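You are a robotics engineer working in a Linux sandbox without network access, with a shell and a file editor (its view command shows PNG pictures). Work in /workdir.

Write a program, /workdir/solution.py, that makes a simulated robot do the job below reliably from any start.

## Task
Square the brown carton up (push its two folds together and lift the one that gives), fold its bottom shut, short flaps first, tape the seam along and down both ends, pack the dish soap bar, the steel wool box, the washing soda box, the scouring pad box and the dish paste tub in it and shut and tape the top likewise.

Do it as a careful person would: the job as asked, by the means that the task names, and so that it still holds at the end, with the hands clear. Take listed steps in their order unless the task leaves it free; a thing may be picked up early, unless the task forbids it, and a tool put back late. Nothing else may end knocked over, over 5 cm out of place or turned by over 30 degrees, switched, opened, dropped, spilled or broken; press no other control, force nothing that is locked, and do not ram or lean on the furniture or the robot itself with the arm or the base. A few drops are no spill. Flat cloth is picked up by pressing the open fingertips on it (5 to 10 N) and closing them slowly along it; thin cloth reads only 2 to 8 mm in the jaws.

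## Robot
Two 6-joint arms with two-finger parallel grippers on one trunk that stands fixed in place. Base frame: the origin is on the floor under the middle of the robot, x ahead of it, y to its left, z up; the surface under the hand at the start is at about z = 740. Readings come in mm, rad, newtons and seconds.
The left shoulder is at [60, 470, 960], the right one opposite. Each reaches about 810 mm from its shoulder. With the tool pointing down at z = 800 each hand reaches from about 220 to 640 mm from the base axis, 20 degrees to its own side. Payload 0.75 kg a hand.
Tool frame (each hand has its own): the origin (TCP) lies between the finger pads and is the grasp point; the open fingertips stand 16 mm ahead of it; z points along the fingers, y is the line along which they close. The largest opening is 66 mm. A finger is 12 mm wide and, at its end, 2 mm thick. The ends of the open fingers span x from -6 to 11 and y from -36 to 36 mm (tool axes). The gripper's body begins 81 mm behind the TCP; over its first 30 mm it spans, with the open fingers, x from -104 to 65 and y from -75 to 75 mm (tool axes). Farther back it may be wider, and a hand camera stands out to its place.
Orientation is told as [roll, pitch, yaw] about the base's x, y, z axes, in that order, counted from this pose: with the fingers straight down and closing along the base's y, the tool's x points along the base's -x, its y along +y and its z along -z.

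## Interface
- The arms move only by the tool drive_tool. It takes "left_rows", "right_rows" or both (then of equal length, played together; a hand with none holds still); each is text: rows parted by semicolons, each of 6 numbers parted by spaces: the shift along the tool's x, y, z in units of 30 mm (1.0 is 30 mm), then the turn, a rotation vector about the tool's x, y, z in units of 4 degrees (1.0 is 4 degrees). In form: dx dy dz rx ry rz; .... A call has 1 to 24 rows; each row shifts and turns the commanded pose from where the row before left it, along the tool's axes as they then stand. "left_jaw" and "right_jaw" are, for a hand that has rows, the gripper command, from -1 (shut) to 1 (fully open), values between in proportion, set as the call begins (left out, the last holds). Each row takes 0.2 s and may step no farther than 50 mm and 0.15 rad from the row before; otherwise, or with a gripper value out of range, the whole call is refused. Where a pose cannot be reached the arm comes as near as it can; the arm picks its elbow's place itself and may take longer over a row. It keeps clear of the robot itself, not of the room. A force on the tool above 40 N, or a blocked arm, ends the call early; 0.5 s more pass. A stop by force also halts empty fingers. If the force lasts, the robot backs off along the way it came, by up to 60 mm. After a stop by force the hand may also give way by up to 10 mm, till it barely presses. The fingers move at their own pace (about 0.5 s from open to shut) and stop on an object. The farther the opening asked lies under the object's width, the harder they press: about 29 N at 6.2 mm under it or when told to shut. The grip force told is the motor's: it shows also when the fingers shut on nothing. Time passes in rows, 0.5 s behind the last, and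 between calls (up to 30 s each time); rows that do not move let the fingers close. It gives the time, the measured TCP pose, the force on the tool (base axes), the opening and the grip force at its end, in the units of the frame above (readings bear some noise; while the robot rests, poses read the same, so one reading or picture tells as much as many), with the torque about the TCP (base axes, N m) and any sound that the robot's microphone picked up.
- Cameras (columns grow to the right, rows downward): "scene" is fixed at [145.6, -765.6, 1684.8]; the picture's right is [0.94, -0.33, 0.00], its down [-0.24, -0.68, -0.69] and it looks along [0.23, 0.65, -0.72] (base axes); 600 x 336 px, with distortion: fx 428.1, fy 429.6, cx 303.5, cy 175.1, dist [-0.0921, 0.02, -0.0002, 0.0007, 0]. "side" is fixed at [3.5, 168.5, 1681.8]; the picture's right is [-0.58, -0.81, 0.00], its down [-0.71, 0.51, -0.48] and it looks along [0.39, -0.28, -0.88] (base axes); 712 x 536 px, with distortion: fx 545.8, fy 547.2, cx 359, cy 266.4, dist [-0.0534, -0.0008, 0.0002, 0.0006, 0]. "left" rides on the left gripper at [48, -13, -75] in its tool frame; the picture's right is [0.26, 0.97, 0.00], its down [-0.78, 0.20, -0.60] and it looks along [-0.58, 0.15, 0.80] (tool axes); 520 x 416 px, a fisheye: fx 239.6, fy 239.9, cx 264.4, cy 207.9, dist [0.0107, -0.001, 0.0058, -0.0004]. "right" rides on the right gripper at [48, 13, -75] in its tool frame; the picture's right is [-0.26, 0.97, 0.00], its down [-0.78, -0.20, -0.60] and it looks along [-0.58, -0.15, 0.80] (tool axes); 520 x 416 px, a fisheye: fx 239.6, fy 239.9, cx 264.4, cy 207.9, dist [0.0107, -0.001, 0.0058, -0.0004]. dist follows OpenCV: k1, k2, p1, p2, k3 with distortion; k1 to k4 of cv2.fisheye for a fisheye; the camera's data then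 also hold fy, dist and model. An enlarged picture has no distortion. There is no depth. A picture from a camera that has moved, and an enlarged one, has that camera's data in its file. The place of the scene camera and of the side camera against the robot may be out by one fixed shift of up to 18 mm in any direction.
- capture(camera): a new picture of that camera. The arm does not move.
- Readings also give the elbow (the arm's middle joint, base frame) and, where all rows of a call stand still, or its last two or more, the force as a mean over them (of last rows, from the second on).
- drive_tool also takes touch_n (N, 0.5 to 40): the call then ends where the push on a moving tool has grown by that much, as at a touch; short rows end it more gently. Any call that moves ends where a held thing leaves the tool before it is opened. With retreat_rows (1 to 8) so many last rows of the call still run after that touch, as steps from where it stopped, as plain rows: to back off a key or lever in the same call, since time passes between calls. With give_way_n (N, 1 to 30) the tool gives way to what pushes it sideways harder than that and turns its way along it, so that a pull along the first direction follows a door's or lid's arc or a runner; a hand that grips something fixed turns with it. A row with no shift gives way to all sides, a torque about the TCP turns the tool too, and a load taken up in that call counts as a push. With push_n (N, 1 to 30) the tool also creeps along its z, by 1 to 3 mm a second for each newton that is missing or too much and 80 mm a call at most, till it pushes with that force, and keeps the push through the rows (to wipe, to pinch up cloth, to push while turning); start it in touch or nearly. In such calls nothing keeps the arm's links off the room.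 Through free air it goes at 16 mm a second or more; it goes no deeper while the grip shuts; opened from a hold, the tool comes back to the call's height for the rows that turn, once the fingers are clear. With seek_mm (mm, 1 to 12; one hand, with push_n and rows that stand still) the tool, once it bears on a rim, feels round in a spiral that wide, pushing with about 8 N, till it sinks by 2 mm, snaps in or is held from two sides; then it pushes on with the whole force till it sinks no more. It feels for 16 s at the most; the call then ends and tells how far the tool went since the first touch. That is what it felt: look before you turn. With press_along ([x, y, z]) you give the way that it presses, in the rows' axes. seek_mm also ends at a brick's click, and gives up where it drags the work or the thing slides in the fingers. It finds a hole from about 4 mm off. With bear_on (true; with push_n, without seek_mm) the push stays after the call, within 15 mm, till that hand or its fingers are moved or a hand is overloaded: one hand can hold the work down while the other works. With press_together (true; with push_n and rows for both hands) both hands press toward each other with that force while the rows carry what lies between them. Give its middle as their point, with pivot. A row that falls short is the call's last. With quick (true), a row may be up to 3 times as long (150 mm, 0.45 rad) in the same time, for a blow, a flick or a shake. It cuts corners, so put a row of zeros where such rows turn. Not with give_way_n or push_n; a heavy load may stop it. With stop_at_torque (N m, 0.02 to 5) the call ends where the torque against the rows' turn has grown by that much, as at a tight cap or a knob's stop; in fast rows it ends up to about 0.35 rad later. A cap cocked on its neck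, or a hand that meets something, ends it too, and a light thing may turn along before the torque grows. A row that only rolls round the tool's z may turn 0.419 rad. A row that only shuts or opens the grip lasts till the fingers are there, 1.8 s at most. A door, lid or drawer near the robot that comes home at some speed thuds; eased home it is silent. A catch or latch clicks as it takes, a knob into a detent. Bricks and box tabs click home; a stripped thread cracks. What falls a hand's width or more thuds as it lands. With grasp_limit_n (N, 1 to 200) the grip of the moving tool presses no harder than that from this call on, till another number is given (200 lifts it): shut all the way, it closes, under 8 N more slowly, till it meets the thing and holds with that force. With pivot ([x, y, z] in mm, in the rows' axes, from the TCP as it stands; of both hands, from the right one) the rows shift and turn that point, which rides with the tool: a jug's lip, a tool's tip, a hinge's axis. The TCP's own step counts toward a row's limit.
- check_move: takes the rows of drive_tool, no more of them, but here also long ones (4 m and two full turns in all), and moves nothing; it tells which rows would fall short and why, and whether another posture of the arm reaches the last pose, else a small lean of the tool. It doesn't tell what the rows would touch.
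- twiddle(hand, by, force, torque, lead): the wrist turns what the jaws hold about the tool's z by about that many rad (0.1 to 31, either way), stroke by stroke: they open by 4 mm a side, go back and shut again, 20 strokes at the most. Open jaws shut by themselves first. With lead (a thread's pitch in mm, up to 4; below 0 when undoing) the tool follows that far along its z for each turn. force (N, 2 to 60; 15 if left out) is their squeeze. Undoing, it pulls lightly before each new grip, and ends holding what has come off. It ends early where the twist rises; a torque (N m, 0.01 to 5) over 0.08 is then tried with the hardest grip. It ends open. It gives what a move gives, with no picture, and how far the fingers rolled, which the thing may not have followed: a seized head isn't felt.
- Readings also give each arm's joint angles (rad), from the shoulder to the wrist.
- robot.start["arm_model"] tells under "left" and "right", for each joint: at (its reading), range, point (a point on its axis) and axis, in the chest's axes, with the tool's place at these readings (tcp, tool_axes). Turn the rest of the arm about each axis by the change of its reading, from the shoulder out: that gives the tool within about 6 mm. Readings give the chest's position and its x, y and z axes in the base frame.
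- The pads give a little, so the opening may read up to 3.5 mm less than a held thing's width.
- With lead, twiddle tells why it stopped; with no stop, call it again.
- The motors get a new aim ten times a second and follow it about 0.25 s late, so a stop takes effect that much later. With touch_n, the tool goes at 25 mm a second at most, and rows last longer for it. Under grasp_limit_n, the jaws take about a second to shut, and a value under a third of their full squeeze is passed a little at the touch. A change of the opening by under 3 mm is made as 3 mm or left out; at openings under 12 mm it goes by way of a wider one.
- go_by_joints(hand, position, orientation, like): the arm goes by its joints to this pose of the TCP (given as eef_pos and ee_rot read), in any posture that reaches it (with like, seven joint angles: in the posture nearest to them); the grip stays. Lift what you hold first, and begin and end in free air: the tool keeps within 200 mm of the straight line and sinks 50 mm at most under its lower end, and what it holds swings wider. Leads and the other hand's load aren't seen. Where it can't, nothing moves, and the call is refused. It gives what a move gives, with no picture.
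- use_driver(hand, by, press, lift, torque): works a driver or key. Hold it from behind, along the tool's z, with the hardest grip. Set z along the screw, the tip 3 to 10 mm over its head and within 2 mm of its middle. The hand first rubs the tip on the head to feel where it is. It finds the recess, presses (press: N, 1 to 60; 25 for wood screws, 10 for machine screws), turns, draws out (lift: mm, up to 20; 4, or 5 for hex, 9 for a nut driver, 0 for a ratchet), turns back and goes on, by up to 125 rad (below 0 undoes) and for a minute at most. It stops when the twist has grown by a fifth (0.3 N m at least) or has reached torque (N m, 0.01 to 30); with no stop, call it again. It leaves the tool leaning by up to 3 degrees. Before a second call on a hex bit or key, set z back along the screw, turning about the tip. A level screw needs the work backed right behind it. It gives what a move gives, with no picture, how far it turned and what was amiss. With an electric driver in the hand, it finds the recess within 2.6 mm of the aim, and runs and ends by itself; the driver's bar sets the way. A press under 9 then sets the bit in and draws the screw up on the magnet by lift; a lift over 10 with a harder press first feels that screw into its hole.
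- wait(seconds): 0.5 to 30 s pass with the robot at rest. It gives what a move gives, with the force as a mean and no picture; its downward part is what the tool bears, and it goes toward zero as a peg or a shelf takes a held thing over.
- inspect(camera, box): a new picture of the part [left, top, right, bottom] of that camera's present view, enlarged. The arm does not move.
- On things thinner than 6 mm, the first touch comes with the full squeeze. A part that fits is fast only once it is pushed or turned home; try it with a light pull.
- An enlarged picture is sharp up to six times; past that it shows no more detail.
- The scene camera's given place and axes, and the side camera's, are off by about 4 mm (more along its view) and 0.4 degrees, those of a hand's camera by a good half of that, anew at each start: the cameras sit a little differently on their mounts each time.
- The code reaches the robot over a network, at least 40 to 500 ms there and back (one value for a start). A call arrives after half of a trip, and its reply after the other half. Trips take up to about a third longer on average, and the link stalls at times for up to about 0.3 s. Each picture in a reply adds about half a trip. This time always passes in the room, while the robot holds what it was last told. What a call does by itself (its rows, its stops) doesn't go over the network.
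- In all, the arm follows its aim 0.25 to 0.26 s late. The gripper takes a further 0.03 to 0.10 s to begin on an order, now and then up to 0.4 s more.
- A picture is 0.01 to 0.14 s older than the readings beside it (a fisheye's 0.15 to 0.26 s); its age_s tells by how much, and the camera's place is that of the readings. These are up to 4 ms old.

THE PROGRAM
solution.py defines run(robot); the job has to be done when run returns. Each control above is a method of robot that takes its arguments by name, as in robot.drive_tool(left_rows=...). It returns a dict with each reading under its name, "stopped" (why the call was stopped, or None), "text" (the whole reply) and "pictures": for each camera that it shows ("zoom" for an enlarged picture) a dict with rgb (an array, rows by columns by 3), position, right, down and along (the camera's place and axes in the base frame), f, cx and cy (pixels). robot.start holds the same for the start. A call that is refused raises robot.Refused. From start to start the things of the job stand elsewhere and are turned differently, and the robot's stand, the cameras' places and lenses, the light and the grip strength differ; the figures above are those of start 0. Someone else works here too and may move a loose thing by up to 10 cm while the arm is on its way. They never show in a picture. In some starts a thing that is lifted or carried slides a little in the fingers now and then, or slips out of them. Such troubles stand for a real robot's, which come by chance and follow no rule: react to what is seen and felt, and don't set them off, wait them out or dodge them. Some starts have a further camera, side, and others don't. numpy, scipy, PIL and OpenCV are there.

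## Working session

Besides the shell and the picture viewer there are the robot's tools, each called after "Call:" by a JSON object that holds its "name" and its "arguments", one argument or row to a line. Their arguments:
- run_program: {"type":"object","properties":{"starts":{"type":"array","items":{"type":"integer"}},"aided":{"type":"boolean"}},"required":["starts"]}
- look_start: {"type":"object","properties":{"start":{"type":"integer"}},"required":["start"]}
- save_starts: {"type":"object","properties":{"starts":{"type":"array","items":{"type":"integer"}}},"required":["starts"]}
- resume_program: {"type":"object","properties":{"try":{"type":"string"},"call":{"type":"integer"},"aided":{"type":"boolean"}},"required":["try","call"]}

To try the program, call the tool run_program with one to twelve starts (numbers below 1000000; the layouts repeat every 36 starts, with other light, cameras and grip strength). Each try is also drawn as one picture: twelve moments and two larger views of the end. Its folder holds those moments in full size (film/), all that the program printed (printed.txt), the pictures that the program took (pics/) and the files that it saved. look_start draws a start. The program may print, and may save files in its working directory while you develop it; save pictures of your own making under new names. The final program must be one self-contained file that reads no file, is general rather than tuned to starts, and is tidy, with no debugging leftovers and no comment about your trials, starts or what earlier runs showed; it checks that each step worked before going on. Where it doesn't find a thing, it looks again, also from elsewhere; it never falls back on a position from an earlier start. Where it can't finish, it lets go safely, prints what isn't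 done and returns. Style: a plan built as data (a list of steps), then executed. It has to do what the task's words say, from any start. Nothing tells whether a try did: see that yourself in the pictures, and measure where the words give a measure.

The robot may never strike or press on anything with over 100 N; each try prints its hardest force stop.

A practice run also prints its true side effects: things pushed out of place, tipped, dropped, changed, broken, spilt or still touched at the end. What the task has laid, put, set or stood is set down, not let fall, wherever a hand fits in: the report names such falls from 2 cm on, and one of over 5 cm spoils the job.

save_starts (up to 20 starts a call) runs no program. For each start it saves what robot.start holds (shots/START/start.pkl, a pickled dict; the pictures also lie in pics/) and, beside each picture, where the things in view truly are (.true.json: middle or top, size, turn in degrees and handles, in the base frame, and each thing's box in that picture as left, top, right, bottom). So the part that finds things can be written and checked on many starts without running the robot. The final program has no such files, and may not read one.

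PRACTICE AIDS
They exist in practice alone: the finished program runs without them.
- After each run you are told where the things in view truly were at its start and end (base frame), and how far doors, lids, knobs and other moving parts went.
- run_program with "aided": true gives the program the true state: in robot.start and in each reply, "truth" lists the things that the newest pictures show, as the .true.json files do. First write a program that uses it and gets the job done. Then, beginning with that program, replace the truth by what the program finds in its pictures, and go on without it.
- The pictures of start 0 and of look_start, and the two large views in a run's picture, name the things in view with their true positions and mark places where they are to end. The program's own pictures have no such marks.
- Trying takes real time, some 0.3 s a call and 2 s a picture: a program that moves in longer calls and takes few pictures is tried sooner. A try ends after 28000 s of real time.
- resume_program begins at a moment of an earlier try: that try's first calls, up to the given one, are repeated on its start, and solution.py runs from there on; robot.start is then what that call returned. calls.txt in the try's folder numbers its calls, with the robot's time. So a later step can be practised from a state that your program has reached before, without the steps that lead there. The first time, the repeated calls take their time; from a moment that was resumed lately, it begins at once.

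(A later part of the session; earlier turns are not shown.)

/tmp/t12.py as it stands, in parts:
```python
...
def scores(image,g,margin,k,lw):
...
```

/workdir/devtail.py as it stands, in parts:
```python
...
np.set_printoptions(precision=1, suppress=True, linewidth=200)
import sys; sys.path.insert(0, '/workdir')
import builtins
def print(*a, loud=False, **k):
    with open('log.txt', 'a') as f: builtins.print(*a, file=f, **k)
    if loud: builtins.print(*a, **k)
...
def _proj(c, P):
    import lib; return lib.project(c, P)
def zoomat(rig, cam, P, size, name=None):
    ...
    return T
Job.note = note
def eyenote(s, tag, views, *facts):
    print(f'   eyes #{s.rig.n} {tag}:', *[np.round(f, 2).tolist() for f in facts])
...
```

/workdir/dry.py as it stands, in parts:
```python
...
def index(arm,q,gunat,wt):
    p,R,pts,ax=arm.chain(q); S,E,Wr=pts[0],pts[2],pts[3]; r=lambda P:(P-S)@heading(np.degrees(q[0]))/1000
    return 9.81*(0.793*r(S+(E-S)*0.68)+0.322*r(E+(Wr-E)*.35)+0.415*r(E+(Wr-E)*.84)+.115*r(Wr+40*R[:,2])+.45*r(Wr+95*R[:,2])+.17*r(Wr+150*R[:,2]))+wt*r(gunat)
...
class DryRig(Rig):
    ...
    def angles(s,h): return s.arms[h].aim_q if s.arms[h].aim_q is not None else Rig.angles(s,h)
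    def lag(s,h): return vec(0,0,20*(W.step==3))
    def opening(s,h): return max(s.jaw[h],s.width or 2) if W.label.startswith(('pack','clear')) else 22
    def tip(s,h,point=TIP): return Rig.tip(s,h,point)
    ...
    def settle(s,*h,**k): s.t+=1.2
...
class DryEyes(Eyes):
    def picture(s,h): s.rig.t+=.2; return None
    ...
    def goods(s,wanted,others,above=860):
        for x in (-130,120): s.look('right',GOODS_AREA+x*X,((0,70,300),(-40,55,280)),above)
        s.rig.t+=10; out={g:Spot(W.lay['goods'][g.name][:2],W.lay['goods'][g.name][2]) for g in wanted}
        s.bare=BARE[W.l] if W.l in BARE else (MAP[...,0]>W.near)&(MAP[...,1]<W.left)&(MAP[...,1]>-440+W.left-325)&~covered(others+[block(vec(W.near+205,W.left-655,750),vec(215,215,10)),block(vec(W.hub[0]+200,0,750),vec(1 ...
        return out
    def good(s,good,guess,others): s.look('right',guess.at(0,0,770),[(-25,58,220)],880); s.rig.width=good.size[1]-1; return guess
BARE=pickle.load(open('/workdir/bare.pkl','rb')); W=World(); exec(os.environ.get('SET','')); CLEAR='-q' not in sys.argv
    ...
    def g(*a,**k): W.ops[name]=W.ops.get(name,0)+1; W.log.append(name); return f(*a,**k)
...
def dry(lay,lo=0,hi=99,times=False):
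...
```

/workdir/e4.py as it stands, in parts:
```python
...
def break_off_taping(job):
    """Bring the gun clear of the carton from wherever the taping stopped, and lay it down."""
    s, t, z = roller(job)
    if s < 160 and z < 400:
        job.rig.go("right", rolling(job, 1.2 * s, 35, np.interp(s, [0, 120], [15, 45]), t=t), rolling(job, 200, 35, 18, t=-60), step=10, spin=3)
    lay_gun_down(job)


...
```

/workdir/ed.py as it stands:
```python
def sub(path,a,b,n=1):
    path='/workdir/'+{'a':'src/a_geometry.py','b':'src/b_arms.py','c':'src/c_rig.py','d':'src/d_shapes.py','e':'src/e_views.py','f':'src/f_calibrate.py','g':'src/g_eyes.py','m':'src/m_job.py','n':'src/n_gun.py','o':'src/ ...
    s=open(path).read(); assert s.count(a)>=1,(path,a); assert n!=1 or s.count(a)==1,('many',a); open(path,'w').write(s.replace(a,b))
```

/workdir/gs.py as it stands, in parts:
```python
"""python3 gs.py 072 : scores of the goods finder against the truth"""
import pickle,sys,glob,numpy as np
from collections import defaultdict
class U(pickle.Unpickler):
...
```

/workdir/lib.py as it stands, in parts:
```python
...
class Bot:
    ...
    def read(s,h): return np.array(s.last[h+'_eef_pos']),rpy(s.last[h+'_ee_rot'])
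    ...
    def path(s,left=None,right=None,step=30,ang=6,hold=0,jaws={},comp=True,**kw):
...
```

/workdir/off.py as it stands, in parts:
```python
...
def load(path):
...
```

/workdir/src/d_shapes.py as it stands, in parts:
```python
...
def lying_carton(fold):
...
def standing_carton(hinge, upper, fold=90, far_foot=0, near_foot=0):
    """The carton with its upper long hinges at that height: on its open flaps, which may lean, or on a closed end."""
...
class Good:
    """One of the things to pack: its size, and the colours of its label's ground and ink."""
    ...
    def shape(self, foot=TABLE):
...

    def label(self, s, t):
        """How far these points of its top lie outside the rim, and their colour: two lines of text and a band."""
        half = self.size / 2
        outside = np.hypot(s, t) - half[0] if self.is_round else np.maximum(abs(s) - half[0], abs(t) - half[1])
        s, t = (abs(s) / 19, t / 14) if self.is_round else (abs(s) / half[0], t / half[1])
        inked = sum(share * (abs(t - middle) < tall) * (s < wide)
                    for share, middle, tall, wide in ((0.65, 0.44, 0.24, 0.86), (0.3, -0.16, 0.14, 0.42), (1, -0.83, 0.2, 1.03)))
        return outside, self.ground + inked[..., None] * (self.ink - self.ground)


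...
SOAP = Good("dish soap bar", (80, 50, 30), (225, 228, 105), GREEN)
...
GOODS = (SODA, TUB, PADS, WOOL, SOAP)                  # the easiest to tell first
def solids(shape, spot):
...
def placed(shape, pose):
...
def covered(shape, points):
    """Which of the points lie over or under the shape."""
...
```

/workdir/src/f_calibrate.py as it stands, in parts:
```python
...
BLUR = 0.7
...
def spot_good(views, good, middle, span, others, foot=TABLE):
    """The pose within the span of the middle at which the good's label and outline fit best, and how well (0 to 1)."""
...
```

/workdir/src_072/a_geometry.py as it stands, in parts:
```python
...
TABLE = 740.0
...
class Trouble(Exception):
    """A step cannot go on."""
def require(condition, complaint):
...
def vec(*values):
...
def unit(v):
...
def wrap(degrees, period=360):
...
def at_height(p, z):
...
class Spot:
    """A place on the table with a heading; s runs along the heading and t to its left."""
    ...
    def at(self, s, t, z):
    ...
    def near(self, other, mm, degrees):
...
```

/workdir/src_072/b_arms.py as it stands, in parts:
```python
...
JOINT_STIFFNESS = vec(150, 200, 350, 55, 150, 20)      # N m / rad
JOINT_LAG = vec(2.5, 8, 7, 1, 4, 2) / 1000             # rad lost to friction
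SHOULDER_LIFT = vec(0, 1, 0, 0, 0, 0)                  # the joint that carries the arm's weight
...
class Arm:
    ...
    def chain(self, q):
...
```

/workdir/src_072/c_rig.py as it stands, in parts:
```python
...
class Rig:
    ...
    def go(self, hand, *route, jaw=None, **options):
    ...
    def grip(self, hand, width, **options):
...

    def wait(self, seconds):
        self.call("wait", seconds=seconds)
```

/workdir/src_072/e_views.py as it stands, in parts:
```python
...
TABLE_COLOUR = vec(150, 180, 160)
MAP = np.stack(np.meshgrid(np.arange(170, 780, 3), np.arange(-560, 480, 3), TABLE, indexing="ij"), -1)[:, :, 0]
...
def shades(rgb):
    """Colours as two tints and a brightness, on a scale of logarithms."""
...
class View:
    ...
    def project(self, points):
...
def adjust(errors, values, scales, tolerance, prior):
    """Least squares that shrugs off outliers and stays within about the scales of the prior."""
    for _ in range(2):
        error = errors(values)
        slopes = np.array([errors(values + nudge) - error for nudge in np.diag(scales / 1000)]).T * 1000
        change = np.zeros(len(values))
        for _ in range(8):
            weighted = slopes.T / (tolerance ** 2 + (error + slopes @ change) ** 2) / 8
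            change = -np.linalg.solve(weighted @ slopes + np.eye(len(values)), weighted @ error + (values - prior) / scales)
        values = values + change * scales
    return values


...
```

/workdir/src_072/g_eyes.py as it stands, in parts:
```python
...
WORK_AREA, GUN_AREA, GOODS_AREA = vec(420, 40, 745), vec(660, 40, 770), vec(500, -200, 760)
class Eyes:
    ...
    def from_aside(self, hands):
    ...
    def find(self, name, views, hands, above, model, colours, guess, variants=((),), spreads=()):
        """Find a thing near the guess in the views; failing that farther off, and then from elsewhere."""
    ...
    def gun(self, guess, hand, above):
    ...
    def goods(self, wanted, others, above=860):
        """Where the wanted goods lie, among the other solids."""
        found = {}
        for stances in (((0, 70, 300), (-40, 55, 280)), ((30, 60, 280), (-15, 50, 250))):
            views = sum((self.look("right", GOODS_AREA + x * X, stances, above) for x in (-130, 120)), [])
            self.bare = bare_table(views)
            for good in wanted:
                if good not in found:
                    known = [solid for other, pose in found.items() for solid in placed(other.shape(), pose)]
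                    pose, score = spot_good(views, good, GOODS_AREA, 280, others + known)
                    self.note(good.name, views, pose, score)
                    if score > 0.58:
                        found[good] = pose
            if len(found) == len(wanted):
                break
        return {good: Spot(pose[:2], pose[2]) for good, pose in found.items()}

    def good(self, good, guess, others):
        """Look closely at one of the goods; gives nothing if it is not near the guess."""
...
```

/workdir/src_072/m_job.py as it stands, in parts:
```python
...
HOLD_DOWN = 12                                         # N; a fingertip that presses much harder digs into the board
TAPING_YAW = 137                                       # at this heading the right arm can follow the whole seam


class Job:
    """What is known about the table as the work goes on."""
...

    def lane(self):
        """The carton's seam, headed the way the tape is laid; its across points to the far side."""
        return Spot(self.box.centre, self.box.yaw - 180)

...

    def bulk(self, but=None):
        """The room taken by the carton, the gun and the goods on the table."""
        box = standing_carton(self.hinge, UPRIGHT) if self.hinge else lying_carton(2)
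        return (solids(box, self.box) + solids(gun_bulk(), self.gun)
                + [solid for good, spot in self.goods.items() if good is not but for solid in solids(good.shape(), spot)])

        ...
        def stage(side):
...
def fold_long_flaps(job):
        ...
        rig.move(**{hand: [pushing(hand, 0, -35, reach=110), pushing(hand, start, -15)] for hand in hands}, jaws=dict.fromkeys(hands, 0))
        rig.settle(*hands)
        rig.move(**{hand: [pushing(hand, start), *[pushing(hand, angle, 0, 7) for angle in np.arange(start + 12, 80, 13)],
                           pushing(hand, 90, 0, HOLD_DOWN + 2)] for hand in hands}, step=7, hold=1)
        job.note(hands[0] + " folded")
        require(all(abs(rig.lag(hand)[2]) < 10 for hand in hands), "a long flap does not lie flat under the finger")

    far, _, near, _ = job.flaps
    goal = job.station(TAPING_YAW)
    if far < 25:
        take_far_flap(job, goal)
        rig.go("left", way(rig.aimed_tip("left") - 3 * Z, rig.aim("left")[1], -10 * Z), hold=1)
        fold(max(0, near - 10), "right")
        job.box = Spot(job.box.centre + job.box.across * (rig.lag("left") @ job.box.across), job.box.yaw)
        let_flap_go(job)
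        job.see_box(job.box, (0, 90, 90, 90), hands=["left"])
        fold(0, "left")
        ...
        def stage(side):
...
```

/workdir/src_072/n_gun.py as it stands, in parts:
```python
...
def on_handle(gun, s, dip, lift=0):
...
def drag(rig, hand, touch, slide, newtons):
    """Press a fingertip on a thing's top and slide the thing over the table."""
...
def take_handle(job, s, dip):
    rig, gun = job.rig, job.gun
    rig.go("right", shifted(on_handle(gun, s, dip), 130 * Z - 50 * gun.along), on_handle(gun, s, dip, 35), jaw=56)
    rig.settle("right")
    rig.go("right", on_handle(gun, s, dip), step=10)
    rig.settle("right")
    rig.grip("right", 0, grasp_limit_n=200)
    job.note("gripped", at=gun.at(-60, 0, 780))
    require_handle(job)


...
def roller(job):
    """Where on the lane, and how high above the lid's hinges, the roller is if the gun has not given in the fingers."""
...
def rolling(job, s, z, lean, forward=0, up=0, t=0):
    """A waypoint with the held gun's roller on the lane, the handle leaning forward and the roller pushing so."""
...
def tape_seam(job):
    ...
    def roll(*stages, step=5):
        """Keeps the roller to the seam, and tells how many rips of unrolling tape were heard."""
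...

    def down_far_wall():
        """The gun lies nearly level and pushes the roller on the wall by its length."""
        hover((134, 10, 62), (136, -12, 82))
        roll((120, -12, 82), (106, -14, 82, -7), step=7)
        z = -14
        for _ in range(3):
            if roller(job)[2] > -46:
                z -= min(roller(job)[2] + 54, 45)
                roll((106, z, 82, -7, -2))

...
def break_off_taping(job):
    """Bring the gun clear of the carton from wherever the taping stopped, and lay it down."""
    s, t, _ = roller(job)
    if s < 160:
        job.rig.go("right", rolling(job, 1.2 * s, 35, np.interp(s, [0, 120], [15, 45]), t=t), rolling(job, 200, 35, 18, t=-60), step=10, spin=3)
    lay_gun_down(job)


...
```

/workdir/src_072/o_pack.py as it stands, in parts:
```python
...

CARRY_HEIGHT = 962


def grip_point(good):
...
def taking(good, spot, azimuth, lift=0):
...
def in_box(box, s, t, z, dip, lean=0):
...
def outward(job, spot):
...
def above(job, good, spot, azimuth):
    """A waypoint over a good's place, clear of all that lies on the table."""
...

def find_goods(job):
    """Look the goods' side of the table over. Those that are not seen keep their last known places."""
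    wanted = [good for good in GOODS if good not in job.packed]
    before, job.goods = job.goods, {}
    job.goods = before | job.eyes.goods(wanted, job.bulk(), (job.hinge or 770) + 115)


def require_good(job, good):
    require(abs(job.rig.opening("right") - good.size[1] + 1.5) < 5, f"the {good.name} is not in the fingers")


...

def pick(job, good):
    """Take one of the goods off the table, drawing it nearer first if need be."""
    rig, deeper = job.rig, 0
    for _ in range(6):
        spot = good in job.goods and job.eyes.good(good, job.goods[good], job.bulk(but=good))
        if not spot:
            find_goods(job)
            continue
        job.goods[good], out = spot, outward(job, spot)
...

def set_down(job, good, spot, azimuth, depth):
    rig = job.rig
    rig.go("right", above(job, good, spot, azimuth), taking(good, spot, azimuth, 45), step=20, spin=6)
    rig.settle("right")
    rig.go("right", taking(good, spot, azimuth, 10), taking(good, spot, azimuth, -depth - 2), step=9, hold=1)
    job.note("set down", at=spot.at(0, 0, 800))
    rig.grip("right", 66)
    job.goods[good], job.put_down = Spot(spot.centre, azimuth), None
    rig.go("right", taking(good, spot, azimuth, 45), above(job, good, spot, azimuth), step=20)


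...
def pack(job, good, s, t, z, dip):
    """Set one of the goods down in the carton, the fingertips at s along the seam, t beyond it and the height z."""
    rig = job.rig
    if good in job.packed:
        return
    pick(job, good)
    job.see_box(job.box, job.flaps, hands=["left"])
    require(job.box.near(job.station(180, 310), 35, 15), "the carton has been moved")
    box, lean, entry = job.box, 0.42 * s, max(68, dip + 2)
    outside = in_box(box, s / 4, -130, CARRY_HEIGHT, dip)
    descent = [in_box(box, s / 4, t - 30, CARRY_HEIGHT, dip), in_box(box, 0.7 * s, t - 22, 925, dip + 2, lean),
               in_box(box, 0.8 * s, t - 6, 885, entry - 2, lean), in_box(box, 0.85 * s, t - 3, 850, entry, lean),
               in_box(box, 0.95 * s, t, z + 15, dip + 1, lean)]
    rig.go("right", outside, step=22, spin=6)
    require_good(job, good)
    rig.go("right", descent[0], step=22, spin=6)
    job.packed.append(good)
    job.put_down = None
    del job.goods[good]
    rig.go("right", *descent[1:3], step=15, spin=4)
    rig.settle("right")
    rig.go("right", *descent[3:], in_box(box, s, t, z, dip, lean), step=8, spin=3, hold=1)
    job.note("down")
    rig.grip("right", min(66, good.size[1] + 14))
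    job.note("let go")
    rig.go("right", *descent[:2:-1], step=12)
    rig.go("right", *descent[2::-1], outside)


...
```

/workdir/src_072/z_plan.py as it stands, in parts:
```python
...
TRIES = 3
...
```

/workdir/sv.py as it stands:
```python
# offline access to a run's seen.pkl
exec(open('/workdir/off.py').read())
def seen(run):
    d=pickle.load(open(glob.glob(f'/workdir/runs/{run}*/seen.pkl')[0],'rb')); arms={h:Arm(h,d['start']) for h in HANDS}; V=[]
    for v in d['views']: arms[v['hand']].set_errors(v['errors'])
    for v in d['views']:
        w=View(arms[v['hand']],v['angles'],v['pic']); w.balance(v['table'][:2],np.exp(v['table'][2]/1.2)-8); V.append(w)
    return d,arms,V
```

View /workdir/v/a.png

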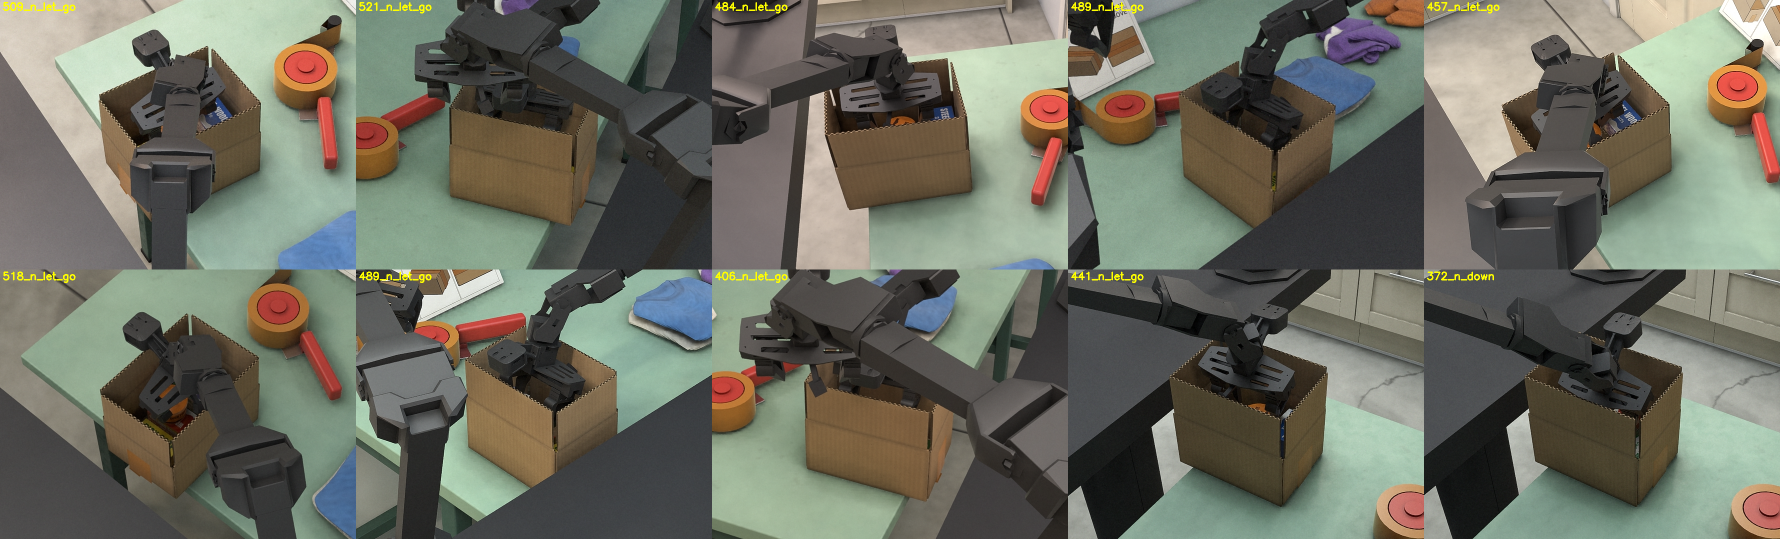

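```bash
cd /workdir && cat > gp.py <<'E'
"""python3 gp.py 072_start749 lo hi : true poses of the goods in the carton's frame whenever they change"""
import pickle,sys,numpy as np
class U(pickle.Unpickler):
    def find_class(s,m,n):
        try: return super().find_class(m,n)
        except Exception: return type(n,(),{})
d=U(open(f'/workdir/runs/{sys.argv[1]}/seen.pkl','rb')).load(); lo,hi=map(int,sys.argv[2:4]); last={}; K={}
for n,T in d['truth']:
    K.update({t['name']:t for t in T})
    if not lo<=n<=hi: continue
    L,R=(np.array(K['brown carton '+k+' wall']['centre']) for k in ('left','right')); c=(L+R)/2; a=(R-L)/np.linalg.norm(R-L); a*=np.sign(a@[-1,1,0]); b=np.cross([0,0,1],a); out=''
    for t in T:
        if t['name'].split()[-1] in ('bar','box','tub'):
            p=np.array(t['centre']); q=np.int32(np.round([(p-c)@a,-(p-c)@b,p[2]])); s=f"{t['name'].split()[1]}{q} y{(t['yaw']-np.degrees(np.arctan2(b[1],b[0]))+90)%180-90:.0f} t{t.get('tilt')}"
            if abs(q[:2]).max()<120 and (t['name'] not in last or abs(last[t['name']]-q).max()>2): out+=' '+s; last[t['name']]=q
    if out: print(n,out)
E
python3 gp.py 072_start749 318 480
```

```text
319  soap[  9 -22 949] y9 t4
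320  soap[ 37  -2 873] y11 t24
321  soap[ 37   3 875] y12 t23
322  soap[ 38   9 886] y12 t21
323  soap[ 47  12 787] y10 t20
325  soap[ 48  13 762] y9 t0
341  pad[-13 -17 950] y2 t3
342  pad[-43   7 876] y-1 t24
343  pad[-40   7 876] y-1 t23
346  pad[-54  13 783] y-0 t22
348  pad[-59  12 766] y2 t0
366  soda[ -1  -6 953] y1 t2
367  soda[ -2  18 878] y1 t9
369  soda[  3  17 875] y2 t8
371  soap[ 39  14 769] y9 t28 soda[ -9  25 791] y1 t3
373  soap[ 49  13 762] y7 t0 soda[ -4  18 762] y-0 t0 pad[-70  11 766] y-1 t0
402  wool[-10  -7 957] y3 t7
403  wool[-40  15 879] y-1 t24
405  wool[-41  15 886] y-1 t24
406  wool[-52  20 831] y-1 t23
408  wool[-56  18 805] y-0 t0
434  paste[  2  -5 953] y13 t2
435  paste[ -1  18 876] y13 t3
436  paste[  2  18 871] y13 t3
437  paste[  2  19 879] y13 t2
438  paste[  2  27 806] y13 t2
440  wool[-64  19 805] y-1 t0 paste[  1  27 799] y14 t0
469  wool[-64  22 806] y5 t8 pad[-73  11 766] y-1 t0
476  wool[-60  24 807] y13 t13
477  wool[-64  24 805] y13 t0
```

```bash
cd /workdir && python3 - <<'E'
from ed import sub
sub('f','''        DBG.append((scores.max(), share * min(1, count / 40), pose))
''','')
sub('f','fits.append((0.6 * scores.max() + 0.4 * share * min(1, count / 40), *pose))','fits.append(((2 * scores.max() + share * min(1, count / 40)) / 3, *pose))')
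sub('f','''BLUR = 0.7


''','''def blurred(image):
    return cv2.GaussianBlur(image, (0, 0), 0.7)


''')
sub('f','cv2.GaussianBlur((shades(colour) - shades(TABLE_COLOUR)) * (outside < 0)[..., None], (0, 0), BLUR)','blurred((shades(colour) - shades(TABLE_COLOUR)) * (outside < 0)[..., None])')
sub('f','''    image = np.ma.median(np.ma.masked_invalid(layers), axis=0).filled(0).astype(np.float32)
    image = cv2.GaussianBlur(image, (0, 0), BLUR)
''','''    image = blurred(np.ma.median(np.ma.masked_invalid(layers), axis=0).filled(0).astype(np.float32))
''')
sub('g','''        return self.find("standing carton", self.from_aside(hands), hands, hinge + 115,
                         lambda *angles: standing_carton(hinge, angles), "card", guess, variants, [10] * 4)
''','''        spot, angles = self.find("standing carton", self.from_aside(hands), hands, hinge + 115,
                                 lambda *angles: standing_carton(hinge, angles[:4], *angles[4:]), "card", guess,
                                 [(*flaps, 90, 0, 0) for flaps in variants], (10, 10, 10, 10, 3, 5, 5))
        return spot, angles[:4]
''')
E
sed -i 's/score > 0.58/score > 0.6/' src/g_eyes.py
cat > t9.py <<'E'
import sys; sys.argv=['dry.py','-q']
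src=open('/workdir/dry.py').read().split("if __name__")[0]; exec(src)
import multiprocessing as mp
_a=approach
def approach(job,good,spot):
    az,short=_a(job,good,spot); sk=wrap(spot.yaw-az,180)
    if not good.is_round and abs(sk)>1 or short: W.out.append(f'{W.step}:{good.name.split()[1]}{np.int32(spot.centre[:2])} y{spot.yaw%180:.0f} sk{sk*(not good.is_round):.0f} sh{short}')
    return az,short
def one(l):
    W.out=[]; dry(l,0,18); return l,W.out
for l,o in mp.Pool(2).imap(one,range(36)):
    if o: print(l,*o,sep=' | ')
E
python3 t9.py
```

```text
0 | 18:paste[ 634 -155] y177 sk-0 sh15
1 | 2:pad[ 630 -206] y89 sk18 sh5 | 2:pad[ 611 -214] y89 sk6 sh0 | 18:paste[ 729 -230] y85 sk0 sh75
3 | 18:paste[ 713 -333] y21 sk0 sh30
5 | 2:pad[ 633 -245] y79 sk6 sh0 | 18:paste[ 723 -293] y111 sk-0 sh50
6 | 2:paste[ 646 -201] y163 sk-0 sh5 | 15:pad[ 725 -344] y2 sk0 sh25
7 | 2:pad[ 557 -216] y123 sk6 sh0
8 | 2:paste[ 618 -151] y111 sk0 sh5 | 15:pad[ 724 -210] y122 sk-18 sh110 | 15:pad[ 607 -255] y122 sk-6 sh0
9 | 18:paste[ 689 -299] y178 sk-0 sh15
10 | 2:pad[ 629 -116] y118 sk18 sh75 | 2:pad[ 552 -163] y118 sk12 sh0 | 18:paste[ 674 -222] y16 sk-0 sh25
11 | 18:paste[ 722 -247] y102 sk0 sh60
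12 | 18:paste[ 690 -268] y177 sk-0 sh25
13 | 2:paste[ 671 -181] y50 sk0 sh40
14 | 18:paste[ 697 -209] y100 sk0 sh50
15 | 2:pad[ 579 -131] y85 sk6 sh0 | 18:paste[ 665 -203] y176 sk-0 sh25
16 | 15:pad[ 614 -173] y93 sk18 sh5 | 15:pad[ 596 -182] y93 sk6 sh0
17 | 18:paste[ 706 -243] y19 sk-0 sh45
18 | 2:pad[ 658 -135] y28 sk0 sh30 | 18:paste[ 698 -248] y72 sk0 sh35
22 | 14:soap[ 331 -239] y46 sk-6 sh0 | 18:paste[ 686 -267] y128 sk-0 sh20
24 | 2:pad[595 -99] y66 sk18 sh0
25 | 17:wool[ 694 -255] y156 sk-18 sh25 | 18:paste[ 647 -142] y173 sk-0 sh35
27 | 15:pad[ 661 -220] y3 sk-6 sh0
28 | 15:pad[ 652 -341] y96 sk18 sh10 | 15:pad[ 627 -346] y96 sk6 sh0 | 18:paste[ 733 -289] y1 sk-0 sh60
29 | 14:soap[ 330 -236] y39 sk12 sh0 | 18:paste[ 716 -270] y28 sk0 sh50
31 | 2:paste[ 610 -133] y24 sk-0 sh5 | 17:wool[ 688 -237] y91 sk18 sh55 | 17:wool[ 622 -261] y91 sk6 sh0
32 | 2:pad[ 710 -228] y3 sk-6 sh40
33 | 2:paste[ 634 -165] y10 sk-0 sh10 | 16:soda[ 639 -277] y90 sk12 sh0
34 | 2:pad[ 588 -123] y94 sk18 sh5 | 2:pad[ 571 -133] y94 sk6 sh0 | 18:paste[ 712 -247] y168 sk-0 sh50
35 | 2:paste[ 666 -215] y20 sk-0 sh20
```

```bash
cd /workdir && cat build.py && cat lib.py | grep -n "def project" -A16 && cat src/a_geometry.py
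```

```text
import sys,glob,argparse
ap=argparse.ArgumentParser(); ap.add_argument('mode',nargs='?',default='dev'); ap.add_argument('-r'); ap.add_argument('-u',type=int,default=99); ap.add_argument('-f',type=int); ap.add_argument('-t',action='store_true'); ap.add_argument('-q',action='store_true'); ap.add_argument('-x'); ap.add_argument('-n',type=int,default=0); ap.add_argument('-c',default='side')
a=ap.parse_args()
s=''.join(open(f).read() for f in sorted(glob.glob('/workdir/src/*.py')))
if a.mode=='dev':
    r=None
    if a.r: t,c=a.r.split(':'); r=glob.glob(f'/workdir/runs/{t}*/state_{c}.pkl')[0]
    s+=f'\nRESUME={r!r}; UNTIL={a.u}; FIRST={a.f}; TRUTH={a.t}; NOTES={not a.q}; NOTEFROM={a.n}; EXTRA={a.x!r}; DEVCAM={a.c!r}\n'+open('/workdir/devtail.py').read()
else:
    import re
    s=re.sub(r'\n *(self|job)\.note\(.*\)(?=\n)','',s); s=re.sub(r'\n    def note\(self.*\n        pass\n','',s)
open('/workdir/solution.py','w').write(s); compile(s,'solution.py','exec'); print(len(s.split('\n')),'lines')
176:def project(c,P):
177-    X=(np.asarray(P,float)-c['position'])@np.c_[c['right'],c['down'],c['along']]
178-    d=c.get('dist'); fy=c.get('fy',c['f'])
179-    if c.get('model')=='fisheye':
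180-        r=np.hypot(X[...,0],X[...,1])+1e-9; t=np.arctan2(r,X[...,2]); t2=t*t
181-        k=t*(1+t2*(d[0]+t2*(d[1]+t2*(d[2]+t2*d[3]))))/r; x,y=X[...,0]*k,X[...,1]*k
182-    else:
183-        x,y=X[...,0]/X[...,2],X[...,1]/X[...,2]
184-        if d is not None:
185-            r2=x*x+y*y; k=1+r2*(d[0]+r2*(d[1]+r2*d[4]))
186-            x,y=x*k+2*d[2]*x*y+d[3]*(r2+2*x*x),y*k+d[2]*(r2+2*y*y)+2*d[3]*x*y
187-    return np.stack([c['f']*x+c['cx'],fy*y+c['cy']],-1)
188-def rays(c,uv):
189-    uv=np.asarray(uv,float); x=(uv[...,0]-c['cx'])/c['f']; y=(uv[...,1]-c['cy'])/c.get('fy',c['f']); d=c.get('dist')
190-    if c.get('model')=='fisheye':
191-        r=np.hypot(x,y)+1e-9; t=r.copy()
192-        for _ in range(8): t2=t*t; t=r/(1+t2*(d[0]+t2*(d[1]+t2*(d[2]+t2*d[3]))))
"""Square up a flat carton, tape its bottom, pack five things in it and tape its top."""
from contextlib import suppress

import cv2
import numpy as np

# ---------------------------------------------------------------- geometry

X, Y, Z = np.eye(3)
TABLE = 740.0
HANDS = ("left", "right")
SIDES = {"left": 1, "right": -1}


class Trouble(Exception):
    """A step cannot go on."""


def require(condition, complaint):
    if not condition:
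        raise Trouble(complaint)


def vec(*values):
    return np.array(values, float)


def unit(v):
    return np.asarray(v, float) / np.linalg.norm(v)


def capped(v, length):
    return v * min(1, length / (np.linalg.norm(v) + 1e-9))


def sin(degrees):
    return np.sin(np.radians(degrees))


def cos(degrees):
    return np.cos(np.radians(degrees))


def wrap(degrees, period=360):
    return (degrees + period / 2) % period - period / 2


def heading(degrees):
    return vec(cos(degrees), sin(degrees), 0)


def bearing(v):
    return np.degrees(np.arctan2(v[1], v[0]))


def at_height(p, z):
    return vec(p[0], p[1], z)


def rot_exp(v):
    return cv2.Rodrigues(np.asarray(v, float))[0]


def rot_log(R):
    v = vec(R[2, 1] - R[1, 2], R[0, 2] - R[2, 0], R[1, 0] - R[0, 1]) / 2
    s, c = np.linalg.norm(v), (np.trace(R) - 1) / 2
    if s < 1e-6:
        return v if c > 0 else cv2.Rodrigues(R)[0].ravel()
    return v * np.arctan2(s, c) / s


def turn(axis, degrees):
    return rot_exp(unit(axis) * np.radians(degrees))


def about_y(a):
    c, s = np.cos(a), np.sin(a)
    return np.array([[c, 0, s], [0, 1, 0], [-s, 0, c]])


def about_z(a):
    c, s = np.cos(a), np.sin(a)
    return np.array([[c, -s, 0], [s, c, 0], [0, 0, 1]])


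def tool_frame(fingers, closing):
    """The hand's axes, given the way its fingers point and the line along which they close."""
    z = unit(fingers)
    y = unit(closing - z * (closing @ z))
    return np.c_[np.cross(y, z), y, z]


def pointing(azimuth, dip):
    """An upright hand whose fingers point toward the azimuth, dipped below the level."""
    return tool_frame(heading(azimuth) * cos(dip) - Z * sin(dip), heading(azimuth + 90))


def on_edge(azimuth, dip, side=1):
    """The same hand rolled a quarter turn, so that the flat of a fingertip is what touches."""
    return pointing(azimuth, dip) @ about_z(side * np.pi / 2)


class Spot:
    """A place on the table with a heading; s runs along the heading and t to its left."""

    def __init__(self, centre, yaw):
        self.centre, self.yaw = at_height(centre, 0), yaw
        self.along, self.across = heading(yaw), heading(yaw + 90)

    def at(self, s, t, z):
        return self.centre + s * self.along + t * self.across + z * Z

    def place(self, points):
        return self.centre + points @ np.array([self.along, self.across, Z])

    def local(self, point):
        return (point - self.centre) @ np.c_[self.along, self.across, Z]

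    def toward(self, other, share):
        return Spot(self.centre + share * (other.centre - self.centre), self.yaw + share * wrap(other.yaw - self.yaw))

    def near(self, other, mm, degrees):
        return np.linalg.norm(self.centre - other.centre) < mm and abs(wrap(self.yaw - other.yaw)) < degrees
```

```bash
cd /workdir && python3 - <<'E'
from ed import sub
sub('c','''    def wait(self, seconds):''','''    def reach_down(self, hand, waypoint):
        """Go the last way down round a thing. Tells whether the fingers got there without landing on it."""
        self.go(hand, waypoint, step=9)
        arrived = self.lag(hand)[2] < 9
        self.note("reached", self.lag(hand))
        if arrived:
            self.settle(hand)
        return arrived

    def note(self, *facts):
        pass

    def wait(self, seconds):''')
sub('n','''    rig.go("right", on_handle(gun, s, dip), step=10)
    rig.settle("right")
''','''    require(rig.reach_down("right", on_handle(gun, s, dip)), "the fingers do not get round the handle of the tape gun")
''')
sub('n','''    down_far_wall()
    roll((150''','''    with suppress(Trouble):
        down_far_wall()
    roll((150''')
sub('n','''    s, t, _ = roller(job)
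    if s < 160:
        job.rig.go("right", rolling(job, 1.2 * s, 35, np.interp(s, [0, 120], [15, 45]), t=t), rolling(job, 200, 35, 18, t=-60), step=10, spin=3)
''','''    s, t, z = roller(job)
    if s < 160:
        clear = (150, z, 55) if s > 100 else (1.2 * s, 35, np.interp(s, [0, 120], [15, 45]))
        job.rig.go("right", rolling(job, *clear, t=t), rolling(job, 200, 35, 18, t=-60), step=10, spin=3)
''')
sub('z','''        for _ in range(2):
            with''','''        for _ in range(TRIES):
            with''')
sub('g','''                if score > 0.6:
                    return Spot(pose[:2], pose[2])
''','''                if score > 0.6:
                    return Spot(pose[:2], pose[2])

    def still_shows(self, good, spot):
        """Whether the good lies where it was seen, under the right hand."""
        views = [self.picture("right")]
        pose, score = spot_good(views, good, spot.centre, 12, [])
        self.note("last " + good.name, views, pose, score, pose[:2] - spot.centre[:2])
        return score > 0.5 and Spot(pose[:2], spot.yaw).near(spot, 7, 1)
''')
s=open('src/o_pack.py').read()
a=s.index('def pick(job, good):'); b=s.index('def set_down(')
s=s[:a]+'''def take(job, good, spot, azimuth, depth, sure):
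    """Reach for the good and lift it, unless a last look shows that it is gone. Tells whether it came along."""
    rig = job.rig
    rig.go("right", above(job, good, spot, azimuth), jaw=66)
    rig.go("right", taking(good, spot, azimuth, 25), step=15)
    rig.settle("right")
    if (sure or job.eyes.still_shows(good, spot)) and rig.reach_down("right", taking(good, spot, azimuth, -depth)):
        rig.grip("right", 0, grasp_limit_n=SQUEEZE)
        job.note("taken", at=spot.at(0, 0, 800))
    if holds(job, good):
        job.put_down = lambda: set_down(job, good, spot, azimuth, depth)
    else:
        rig.grip("right", 66)
    rig.go("right", taking(good, spot, azimuth, 45), above(job, good, spot, azimuth), step=15)
    return holds(job, good)


def pick(job, good):
    """Take one of the goods off the table, drawing it nearer first if need be. Gives how much deeper than usual it is held."""
    missed = []
    for _ in range(7):
        spot = good in job.goods and job.eyes.good(good, job.goods[good], job.bulk(but=good))
        if not spot:
            find_goods(job)
            continue
        job.goods[good], out = spot, outward(job, spot)
        azimuth, short = approach(job, good, spot)
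        if short:
            slide = -(short + 15) * unit(out)
            drag(job.rig, "right", at_height(spot.centre, TABLE + good.size[2] + 2), slide, 4)
            job.goods[good] = Spot(spot.centre + slide, spot.yaw)
            continue
        before = sum(spot.near(other, 6, 181) for other in missed)
        depth = np.interp(before, [0, 3], [0, 9]) + np.interp(np.linalg.norm(out), [350, 550], [5, 0])
        if take(job, good, spot, azimuth, depth, sure=before > 0):
            return depth
        missed.append(spot)
    raise Trouble(f"the {good.name} was not found or does not stay in the fingers")


'''+s[b:]
open('src/o_pack.py','w').write(s)
sub('o','''def require_good(job, good):
    require(abs(job.rig.opening("right") - good.size[1] + 1.5) < 5, f"the {good.name} is not in the fingers")
''','''def holds(job, good):
    return abs(job.rig.opening("right") - good.size[1] + 1.5) < 5
''')
sub('o','''CARRY_HEIGHT = 962
''','''CARRY_HEIGHT = 962
SQUEEZE = 18                                           # N; the full grip would crush a thin box
''')
E
cat > t5.py <<'E'
import sys; sys.argv=['dry.py','-q']
src=open('/workdir/dry.py').read().split("if __name__")[0]; exec(src)
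def est(a,q,way,wt):
    p,R,pts,ax=a.chain(q); J=np.c_[np.cross(ax,p-pts)/1000,ax]
    load=SHOULDER_LIFT*1.3e-3*np.hypot(*(pts[4]-a.shoulder)[:2])/62
    return np.linalg.norm(np.linalg.solve(J,(JOINT_LAG+load)*JOINT_STIFFNESS*way)[:3])
_p=DryRig.play
def play(s,rows,jaws,options):
    for h in rows: W.est[W.step,h]=max([W.est.get((W.step,h),0)]+[est(s.arms[h],q,way,5) for w,q,way in rows[h]])
    _p(s,rows,jaws,options)
DryRig.play=play
for l,m,ky,yaw in ((20,70,.3,137),(5,70,.3,137),(5,55,.3,137),(5,55,0,132),(5,60,0,131),(5,55,-.3,130)):
    TAPING_YAW=yaw
    def station(self,yaw,x=345):
        b=max(0,self.eyes.table_near+m-x); return Spot(vec(x+b+8,10-ky*b+4),yaw)
    Job.station=station; W.est={}
    j,info,w=dry(l,4,27); print(l,m,ky,yaw,{f'{k[0]}{k[1][0]}':int(v) for k,v in W.est.items() if k[0] in (7,8,9,22,23,24)},[(k[:3],int(v)) for k,v in w.items() if k[0] in (7,8,9,22,23,24) and v<-1])
E
sed -i "s/    def good(s,good,guess,others)/    def still_shows(s,*a): return True\n    def good(s,good,guess,others)/; s/def opening(s,h): return max(s.jaw\[h\],s.width or 2)/def opening(s,h): return max(s.jaw[h],s.width or 2)/" dry.py; sed -n '/^def pack/,/^def place_for_closing/p' src/o_pack.py | head -3
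```

```text
def pack(job, good, s, t, z, dip):
    """Set one of the goods down in the carton, the fingertips at s along the seam, t beyond it and the height z."""
    rig = job.rig
```

```bash
cd /workdir && python3 - <<'E'
from ed import sub
s=open('src/o_pack.py').read()
a=s.index('    rig.go("right", outside, step=22, spin=6)'); b=s.index('def place_for_closing')
s=s[:a]+'''
    def withdraw():
        rig.go("right", *[stage for stage in descent[::-1] if stage[0][2] > rig.pose("right")[0][2]], outside, step=18)

    rig.go("right", outside, step=22, spin=6)
    require(holds(job, good), f"the {good.name} has slipped from the fingers")
    set_back, job.put_down = job.put_down, lambda: (withdraw(), set_back())
    rig.go("right", *descent[:2], step=20, spin=5)
    require(rig.reach_down("right", descent[2], slack=18), f"the {good.name} does not go into the carton")
    if holds(job, good):
        rig.go("right", *descent[3:], in_box(box, s, t, z, dip, lean), step=8, spin=3, hold=1)
        for aside in (-8, 8, 0):
            if rig.lag("right")[2] > 11:
                rig.go("right", in_box(box, s + aside, t, z - 4, dip, lean), step=4, hold=1)
    job.note("down")
    arrived, job.put_down = holds(job, good), None
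    job.packed.append(good)
    del job.goods[good]
    rig.grip("right", min(66, good.size[1] + 14))
    job.note("let go")
    withdraw()
    if not arrived and job.eyes.goods([good], job.bulk(), job.hinge + 115):
        job.packed.remove(good)
        raise Trouble(f"the {good.name} has fallen beside the carton")


'''+s[b:]
open('src/o_pack.py','w').write(s)
sub('c','def reach_down(self, hand, waypoint):','def reach_down(self, hand, waypoint, slack=9):')
sub('c','''"""Go the last way down round a thing. Tells whether the fingers got there without landing on it."""''','''"""Go the last way down. Tells whether the hand got there without landing on something."""''')
sub('c','self.lag(hand)[2] < 9','self.lag(hand)[2] < slack')
d=open('devtail.py').read()
d=d.replace('''    import lib; return lib.project(c, P)''','''    Q = (np.asarray(P, float) - c['position']) @ np.c_[c['right'], c['down'], c['along']]; x, y = Q[..., 0] / Q[..., 2], Q[..., 1] / Q[..., 2]; k = 1 + c['dist'][0] * (x * x + y * y)
    return np.stack([c['f'] * x * k + c['cx'], c['f'] * y * k + c['cy']], -1)''').replace("import sys; sys.path.insert(0, '/workdir')","import sys")
d=d.replace("Job.note = note","Job.note = note\nRig.note = lambda s, *f: print('   rig', s.n, *f)")
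open('devtail.py','w').write(d)
b=open('build.py').read().replace(r"(self|job)\.note",r"(self|job)\.note"); open('build.py','w').write(b)
E
python3 t5.py
```

```text
20 70 0.3 137 {'7l': 38, '7r': 19, '8r': 34, '8l': 35, '9r': 31, '9l': 33, '22l': 36, '22r': 19, '23r': 37, '23l': 33, '24r': 34, '24l': 30} []
5 70 0.3 137 {'7l': 69, '7r': 20, '8r': 29, '8l': 58, '9r': 43, '9l': 56, '22l': 50, '22r': 19, '23r': 30, '23l': 49, '24r': 63, '24l': 45} [((7, 'l', 'far'), -10), ((7, 'l', 'far'), -5), ((7, 'l', 'far'), -6), ((8, 'l', 'far'), -4), ((9, 'l', 'far'), -7), ((9, 'r', 'lift'), -3), ((9, 'l', 'far'), -10), ((24, 'r', 'far'), -8), ((24, 'r', 'room1'), -1), ((24, 'r', 'lift'), -6)]
5 55 0.3 137 {'7l': 51, '7r': 19, '8r': 29, '8l': 45, '9r': 36, '9l': 43, '22l': 40, '22r': 19, '23r': 30, '23l': 41, '24r': 46, '24l': 37} [((24, 'r', 'lift'), -3)]
5 55 0 132 {'7l': 50, '7r': 20, '8r': 29, '8l': 50, '9r': 35, '9l': 54, '22l': 42, '22r': 20, '23r': 30, '23l': 44, '24r': 31, '24l': 40} [((9, 'l', 'far'), -13), ((9, 'l', 'far'), -1)]
5 60 0 131 {'7l': 59, '7r': 20, '8r': 29, '8l': 57, '9r': 36, '9l': 132, '22l': 47, '22r': 20, '23r': 30, '23l': 48, '24r': 30, '24l': 46} [((7, 'l', 'far'), -5), ((7, 'l', 'far'), -4), ((8, 'l', 'far'), -3), ((9, 'l', 'far'), -7), ((9, 'l', 'far'), -21), ((9, 'l', 'far'), -14), ((24, 'l', 'far'), -3)]
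5 55 -0.3 130 {'7l': 55, '7r': 21, '8r': 29, '8l': 50, '9r': 38, '9l': 96, '22l': 41, '22r': 20, '23r': 30, '23l': 44, '24r': 32, '24l': 46} [((7, 'l', 'far'), -2), ((9, 'l', 'far'), -2), ((9, 'l', 'far'), -18), ((9, 'l', 'far'), -7)]
```

```bash
cd /workdir && grep -n "TAPING_YAW" src/*.py && python3 - <<'E'
from ed import sub
sub('m','''TAPING_YAW = 137                                       # at this heading the right arm can follow the whole seam
''','')
sub('m','''    def lane(self):''','''    def taping_place(self):
        """Placed and turned so, the carton has its whole seam within reach of the gun."""
        beyond = max(0, self.eyes.table_near - 296)
        return Spot(vec(345 + beyond, 10 - 0.15 * beyond), 137 - 0.15 * beyond)

    def lane(self):''')
sub('m','goal = job.station(TAPING_YAW)','goal = job.taping_place()')
s=open('t5.py').read(); a=s.index('for l,m,ky')
open('t5.py','w').write(s[:a]+'''_t=Job.taping_place
Job.taping_place=lambda s:Spot(_t(s).centre+[8,4,0],_t(s).yaw)
for l in (20,5):
    W.est={}
    j,info,w=dry(l,4,27); print(l,{f'{k[0]}{k[1][0]}':int(v) for k,v in W.est.items() if v>33},[(k[:3],int(v)) for k,v in w.items() if v<-1])
''')
E
python3 t5.py; time python3 dry.py -q 2>&1 | cut -c1-200
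```

```text
src/m_job.py:8:TAPING_YAW = 137                                       # at this heading the right arm can follow the whole seam
src/m_job.py:341:    goal = job.station(TAPING_YAW)
20 {'0l': 39, '0r': 39, '2r': 33, '3l': 35, '6r': 42, '7l': 37, '8r': 34, '8l': 35, '9l': 33, '10r': 33, '13l': 34, '14r': 33, '18r': 33, '21r': 37, '22l': 35, '23r': 37, '23l': 33, '24r': 34, '25r': 37, '27r': 46} [((10, 'r', 'lift'), -7), ((25, 'r', 'lift'), -8)]
5 {'0l': 39, '0r': 39, '2r': 41, '3l': 40, '4l': 56, '6r': 80, '7l': 63, '8l': 45, '9r': 33, '9l': 43, '13l': 39, '14r': 38, '15r': 35, '16r': 34, '17r': 36, '18r': 37, '19l': 34, '22l': 39, '23l': 40, '24r': 33, '24l': 37, '25r': 34, '27r': 67} [((4, 'l', 'far'), -4), ((6, 'r', 'far'), -12), ((6, 'r', 'room1'), -2), ((6, 'r', 'far'), -15), ((6, 'r', 'room1'), -10), ((6, 'r', 'far'), -14), ((6, 'r', 'room1'), -9), ((7, 'l', 'far'), -7), ((7, 'l', 'far'), -2), ((9, 'l', 'far'), -1), ((10, 'r', 'lift'), -2), ((25, 'r', 'lift'), -3), ((27, 'r', 'far'), -9), ((27, 'r', 'room1'), -6), ((27, 'r', 'far'), -1), ((27, 'r', 'room1'), -1)]
2 t=1084 STAYS steel wool box STAYS dish soap bar 2:set_dowx2 ready=[ -9 -49],62 6:slide_g 27:slide_g
13 t=1164 1:drag STAYS dish soap bar 2:drag 2:set_dowx4 ready=[ -63 -104],62 6:slide_g 27:slide_g
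18 t=1115 STAYS steel wool box 2:drag 2:set_dowx2 ready=[-28 -84],62 6:slide_g 18:drag 27:slide_g
21 t=1102 STAYS dish soap bar 2:set_dowx3 ready=[-24 -81],62 6:slide_g 27:slide_g
34 t=1185 1:dragx2 STAYS dish soap bar 2:drag 2:set_dowx3 ready=[-85 -74],62 6:slide_g 18:drag 27:slide_g
1 l far n=6 15:-3 13:-3 8:-2 33:-2 n26,n28,n29,n30
3 l far n=3 4:-2 9:-2 19:-2 m157
3 l q4 n=2 6:-1 18:-1 m78,m80
4 l far n=15 1:-8 2:-8 8:-8 10:-8 m211
6 r dq n=1 32:-1 n77
6 r far n=5 5:-15 32:-3 11:-2 31:-1 n77,n79,n80
6 r room1 n=2 5:-11 32:-0 n77,n79,n80
7 l far n=1 5:-8 m286,m288
10 r lift n=36 30:-9 20:-8 19:-8 24:-6 n295
14 r near n=1 4:-12 g34
25 r lift n=36 30:-9 20:-8 19:-8 24:-7 n295
27 r dq n=1 33:-0 g34
27 r far n=15 5:-10 32:-3 1:-2 24:-2 n80,n82
27 r room1 n=9 5:-7 1:-2 34:-2 32:-0 n80,n82
real	1m37.547s
user	3m6.280s
sys	0m4.118s
```

```bash
cd /workdir && python3 - <<'E'
from ed import sub
sub('d','''    def label(self, s, t):''','''    def on_its_side(self):
        return Good(self.name, self.size[[0, 2, 1]], self.ground, self.ink)

    def label(self, s, t):''')
sub('o','''        if not spot:
            find_goods(job)
            continue
''','''        if not spot:
            job.goods.pop(good, None)
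            find_goods(job)
            if good not in job.goods:
                roll_back(job, good)
            continue
''')
sub('o','''def take(job, good, spot''','''def roll_back(job, good):
    """Look for the good lying on a long side, and roll it over with a fingertip toward where the table is bare."""
    lying = good.on_its_side()
    spot = look_for(job, [lying]).get(lying)
    require(spot and not good.is_round, f"the {good.name} was not found")
    toward = max((spot.across, -spot.across),
                 key=lambda side: job.eyes.bare[covered(solids(good.shape(), Spot(spot.centre + 50 * side, spot.yaw)), MAP)].sum())
    drag(job.rig, "right", spot.at(0, 0, TABLE + lying.size[2] + 2) + 5 * toward, 45 * toward, 4)
    job.goods[good] = Spot(spot.centre + 40 * toward, spot.yaw)


def take(job, good, spot''')
sub('o','''def find_goods(job):
    """Look the goods' side of the table over. Those that are not seen keep their last known places."""
    wanted = [good for good in GOODS if good not in job.packed]
    before, job.goods = job.goods, {}
    job.goods = before | job.eyes.goods(wanted, job.bulk(), (job.hinge or 770) + 115)
''','''def look_for(job, wanted):
    others = [good for good in job.goods if good not in wanted]
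    return job.eyes.goods(wanted, job.bulk(others), (job.hinge or 770) + 115)


def find_goods(job):
    """Look the goods' side of the table over. Those that are not seen keep their last known places."""
    job.goods |= look_for(job, [good for good in GOODS if good not in job.packed])
''')
sub('o','job.eyes.good(good, job.goods[good], job.bulk(but=good))','job.eyes.good(good, job.goods[good], job.bulk(job.goods.keys() - {good}))')
sub('o','job.eyes.goods([good], job.bulk(), job.hinge + 115)','look_for(job, [good])')
sub('m','''    def bulk(self, but=None):
        """The room taken by the carton, the gun and the goods on the table."""''','''    def bulk(self, goods):
        """The room taken by the carton, the gun and those goods on the table."""''')
sub('m','[solid for good, spot in self.goods.items() if good is not but for solid in solids(good.shape(), spot)])','[solid for good in goods for solid in solids(good.shape(), self.goods[good])])')
sub('o','''    others = [good for good in job.goods if good not in wanted]
    return job.eyes.goods(wanted, job.bulk(others), (job.hinge or 770) + 115)''','''    return job.eyes.goods(wanted, job.bulk(job.goods.keys() - wanted), (job.hinge or 770) + 115)''')
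E
cat > t7.py <<'E'
exec(open('/workdir/sv.py').read())
d,arms,V=seen('072_start514')
F=[x for x in d['finds'] if x[1]==150]; vs=[V[i] for i in F[0][2]]
others=placed(lying_carton(2),[386,128,99])+[b for x in F[:4] for b in placed(next(g for g in GOODS if g.name==x[0]).shape(),x[3][0])]
print(spot_good(vs,SOAP,GOODS_AREA,280,others),spot_good(vs,SOAP.on_its_side(),GOODS_AREA,280,others))
E
python3 t7.py; python3 dry.py 24 -q -i; ls runs/072_start514/*.pkl; sed -n 138,145p runs/072_start514/calls.txt
```

```text
(array([391.8, -90. , 107.6]), np.float64(0.5077411918875612)) (array([ 396.1, -109.2,  106. ]), np.float64(0.7199853704089211))
24 t=1165 1:drag 2:set_dowx4 ready=[   0 -148],62 6:slide_g 27:slide_g
4 l far n=1 24:-8 m211
10 r lift n=1 24:-6 n295
25 r lift n=1 24:-7 n295
27 r far n=1 24:-2 n80
runs/072_start514/seen.pkl
runs/072_start514/state_37.pkl
runs/072_start514/state_46.pkl
138 278.2 s drive_tool
139 281.2 s drive_tool
140 283.6 s drive_tool
141 283.9 s capture
142 284.4 s capture
143 287.4 s drive_tool
144 287.8 s capture
145 290.4 s drive_tool
```

```bash
cd /workdir && python3 build.py && grep -n "import lib" solution.py
```

```text
2159 lines
```

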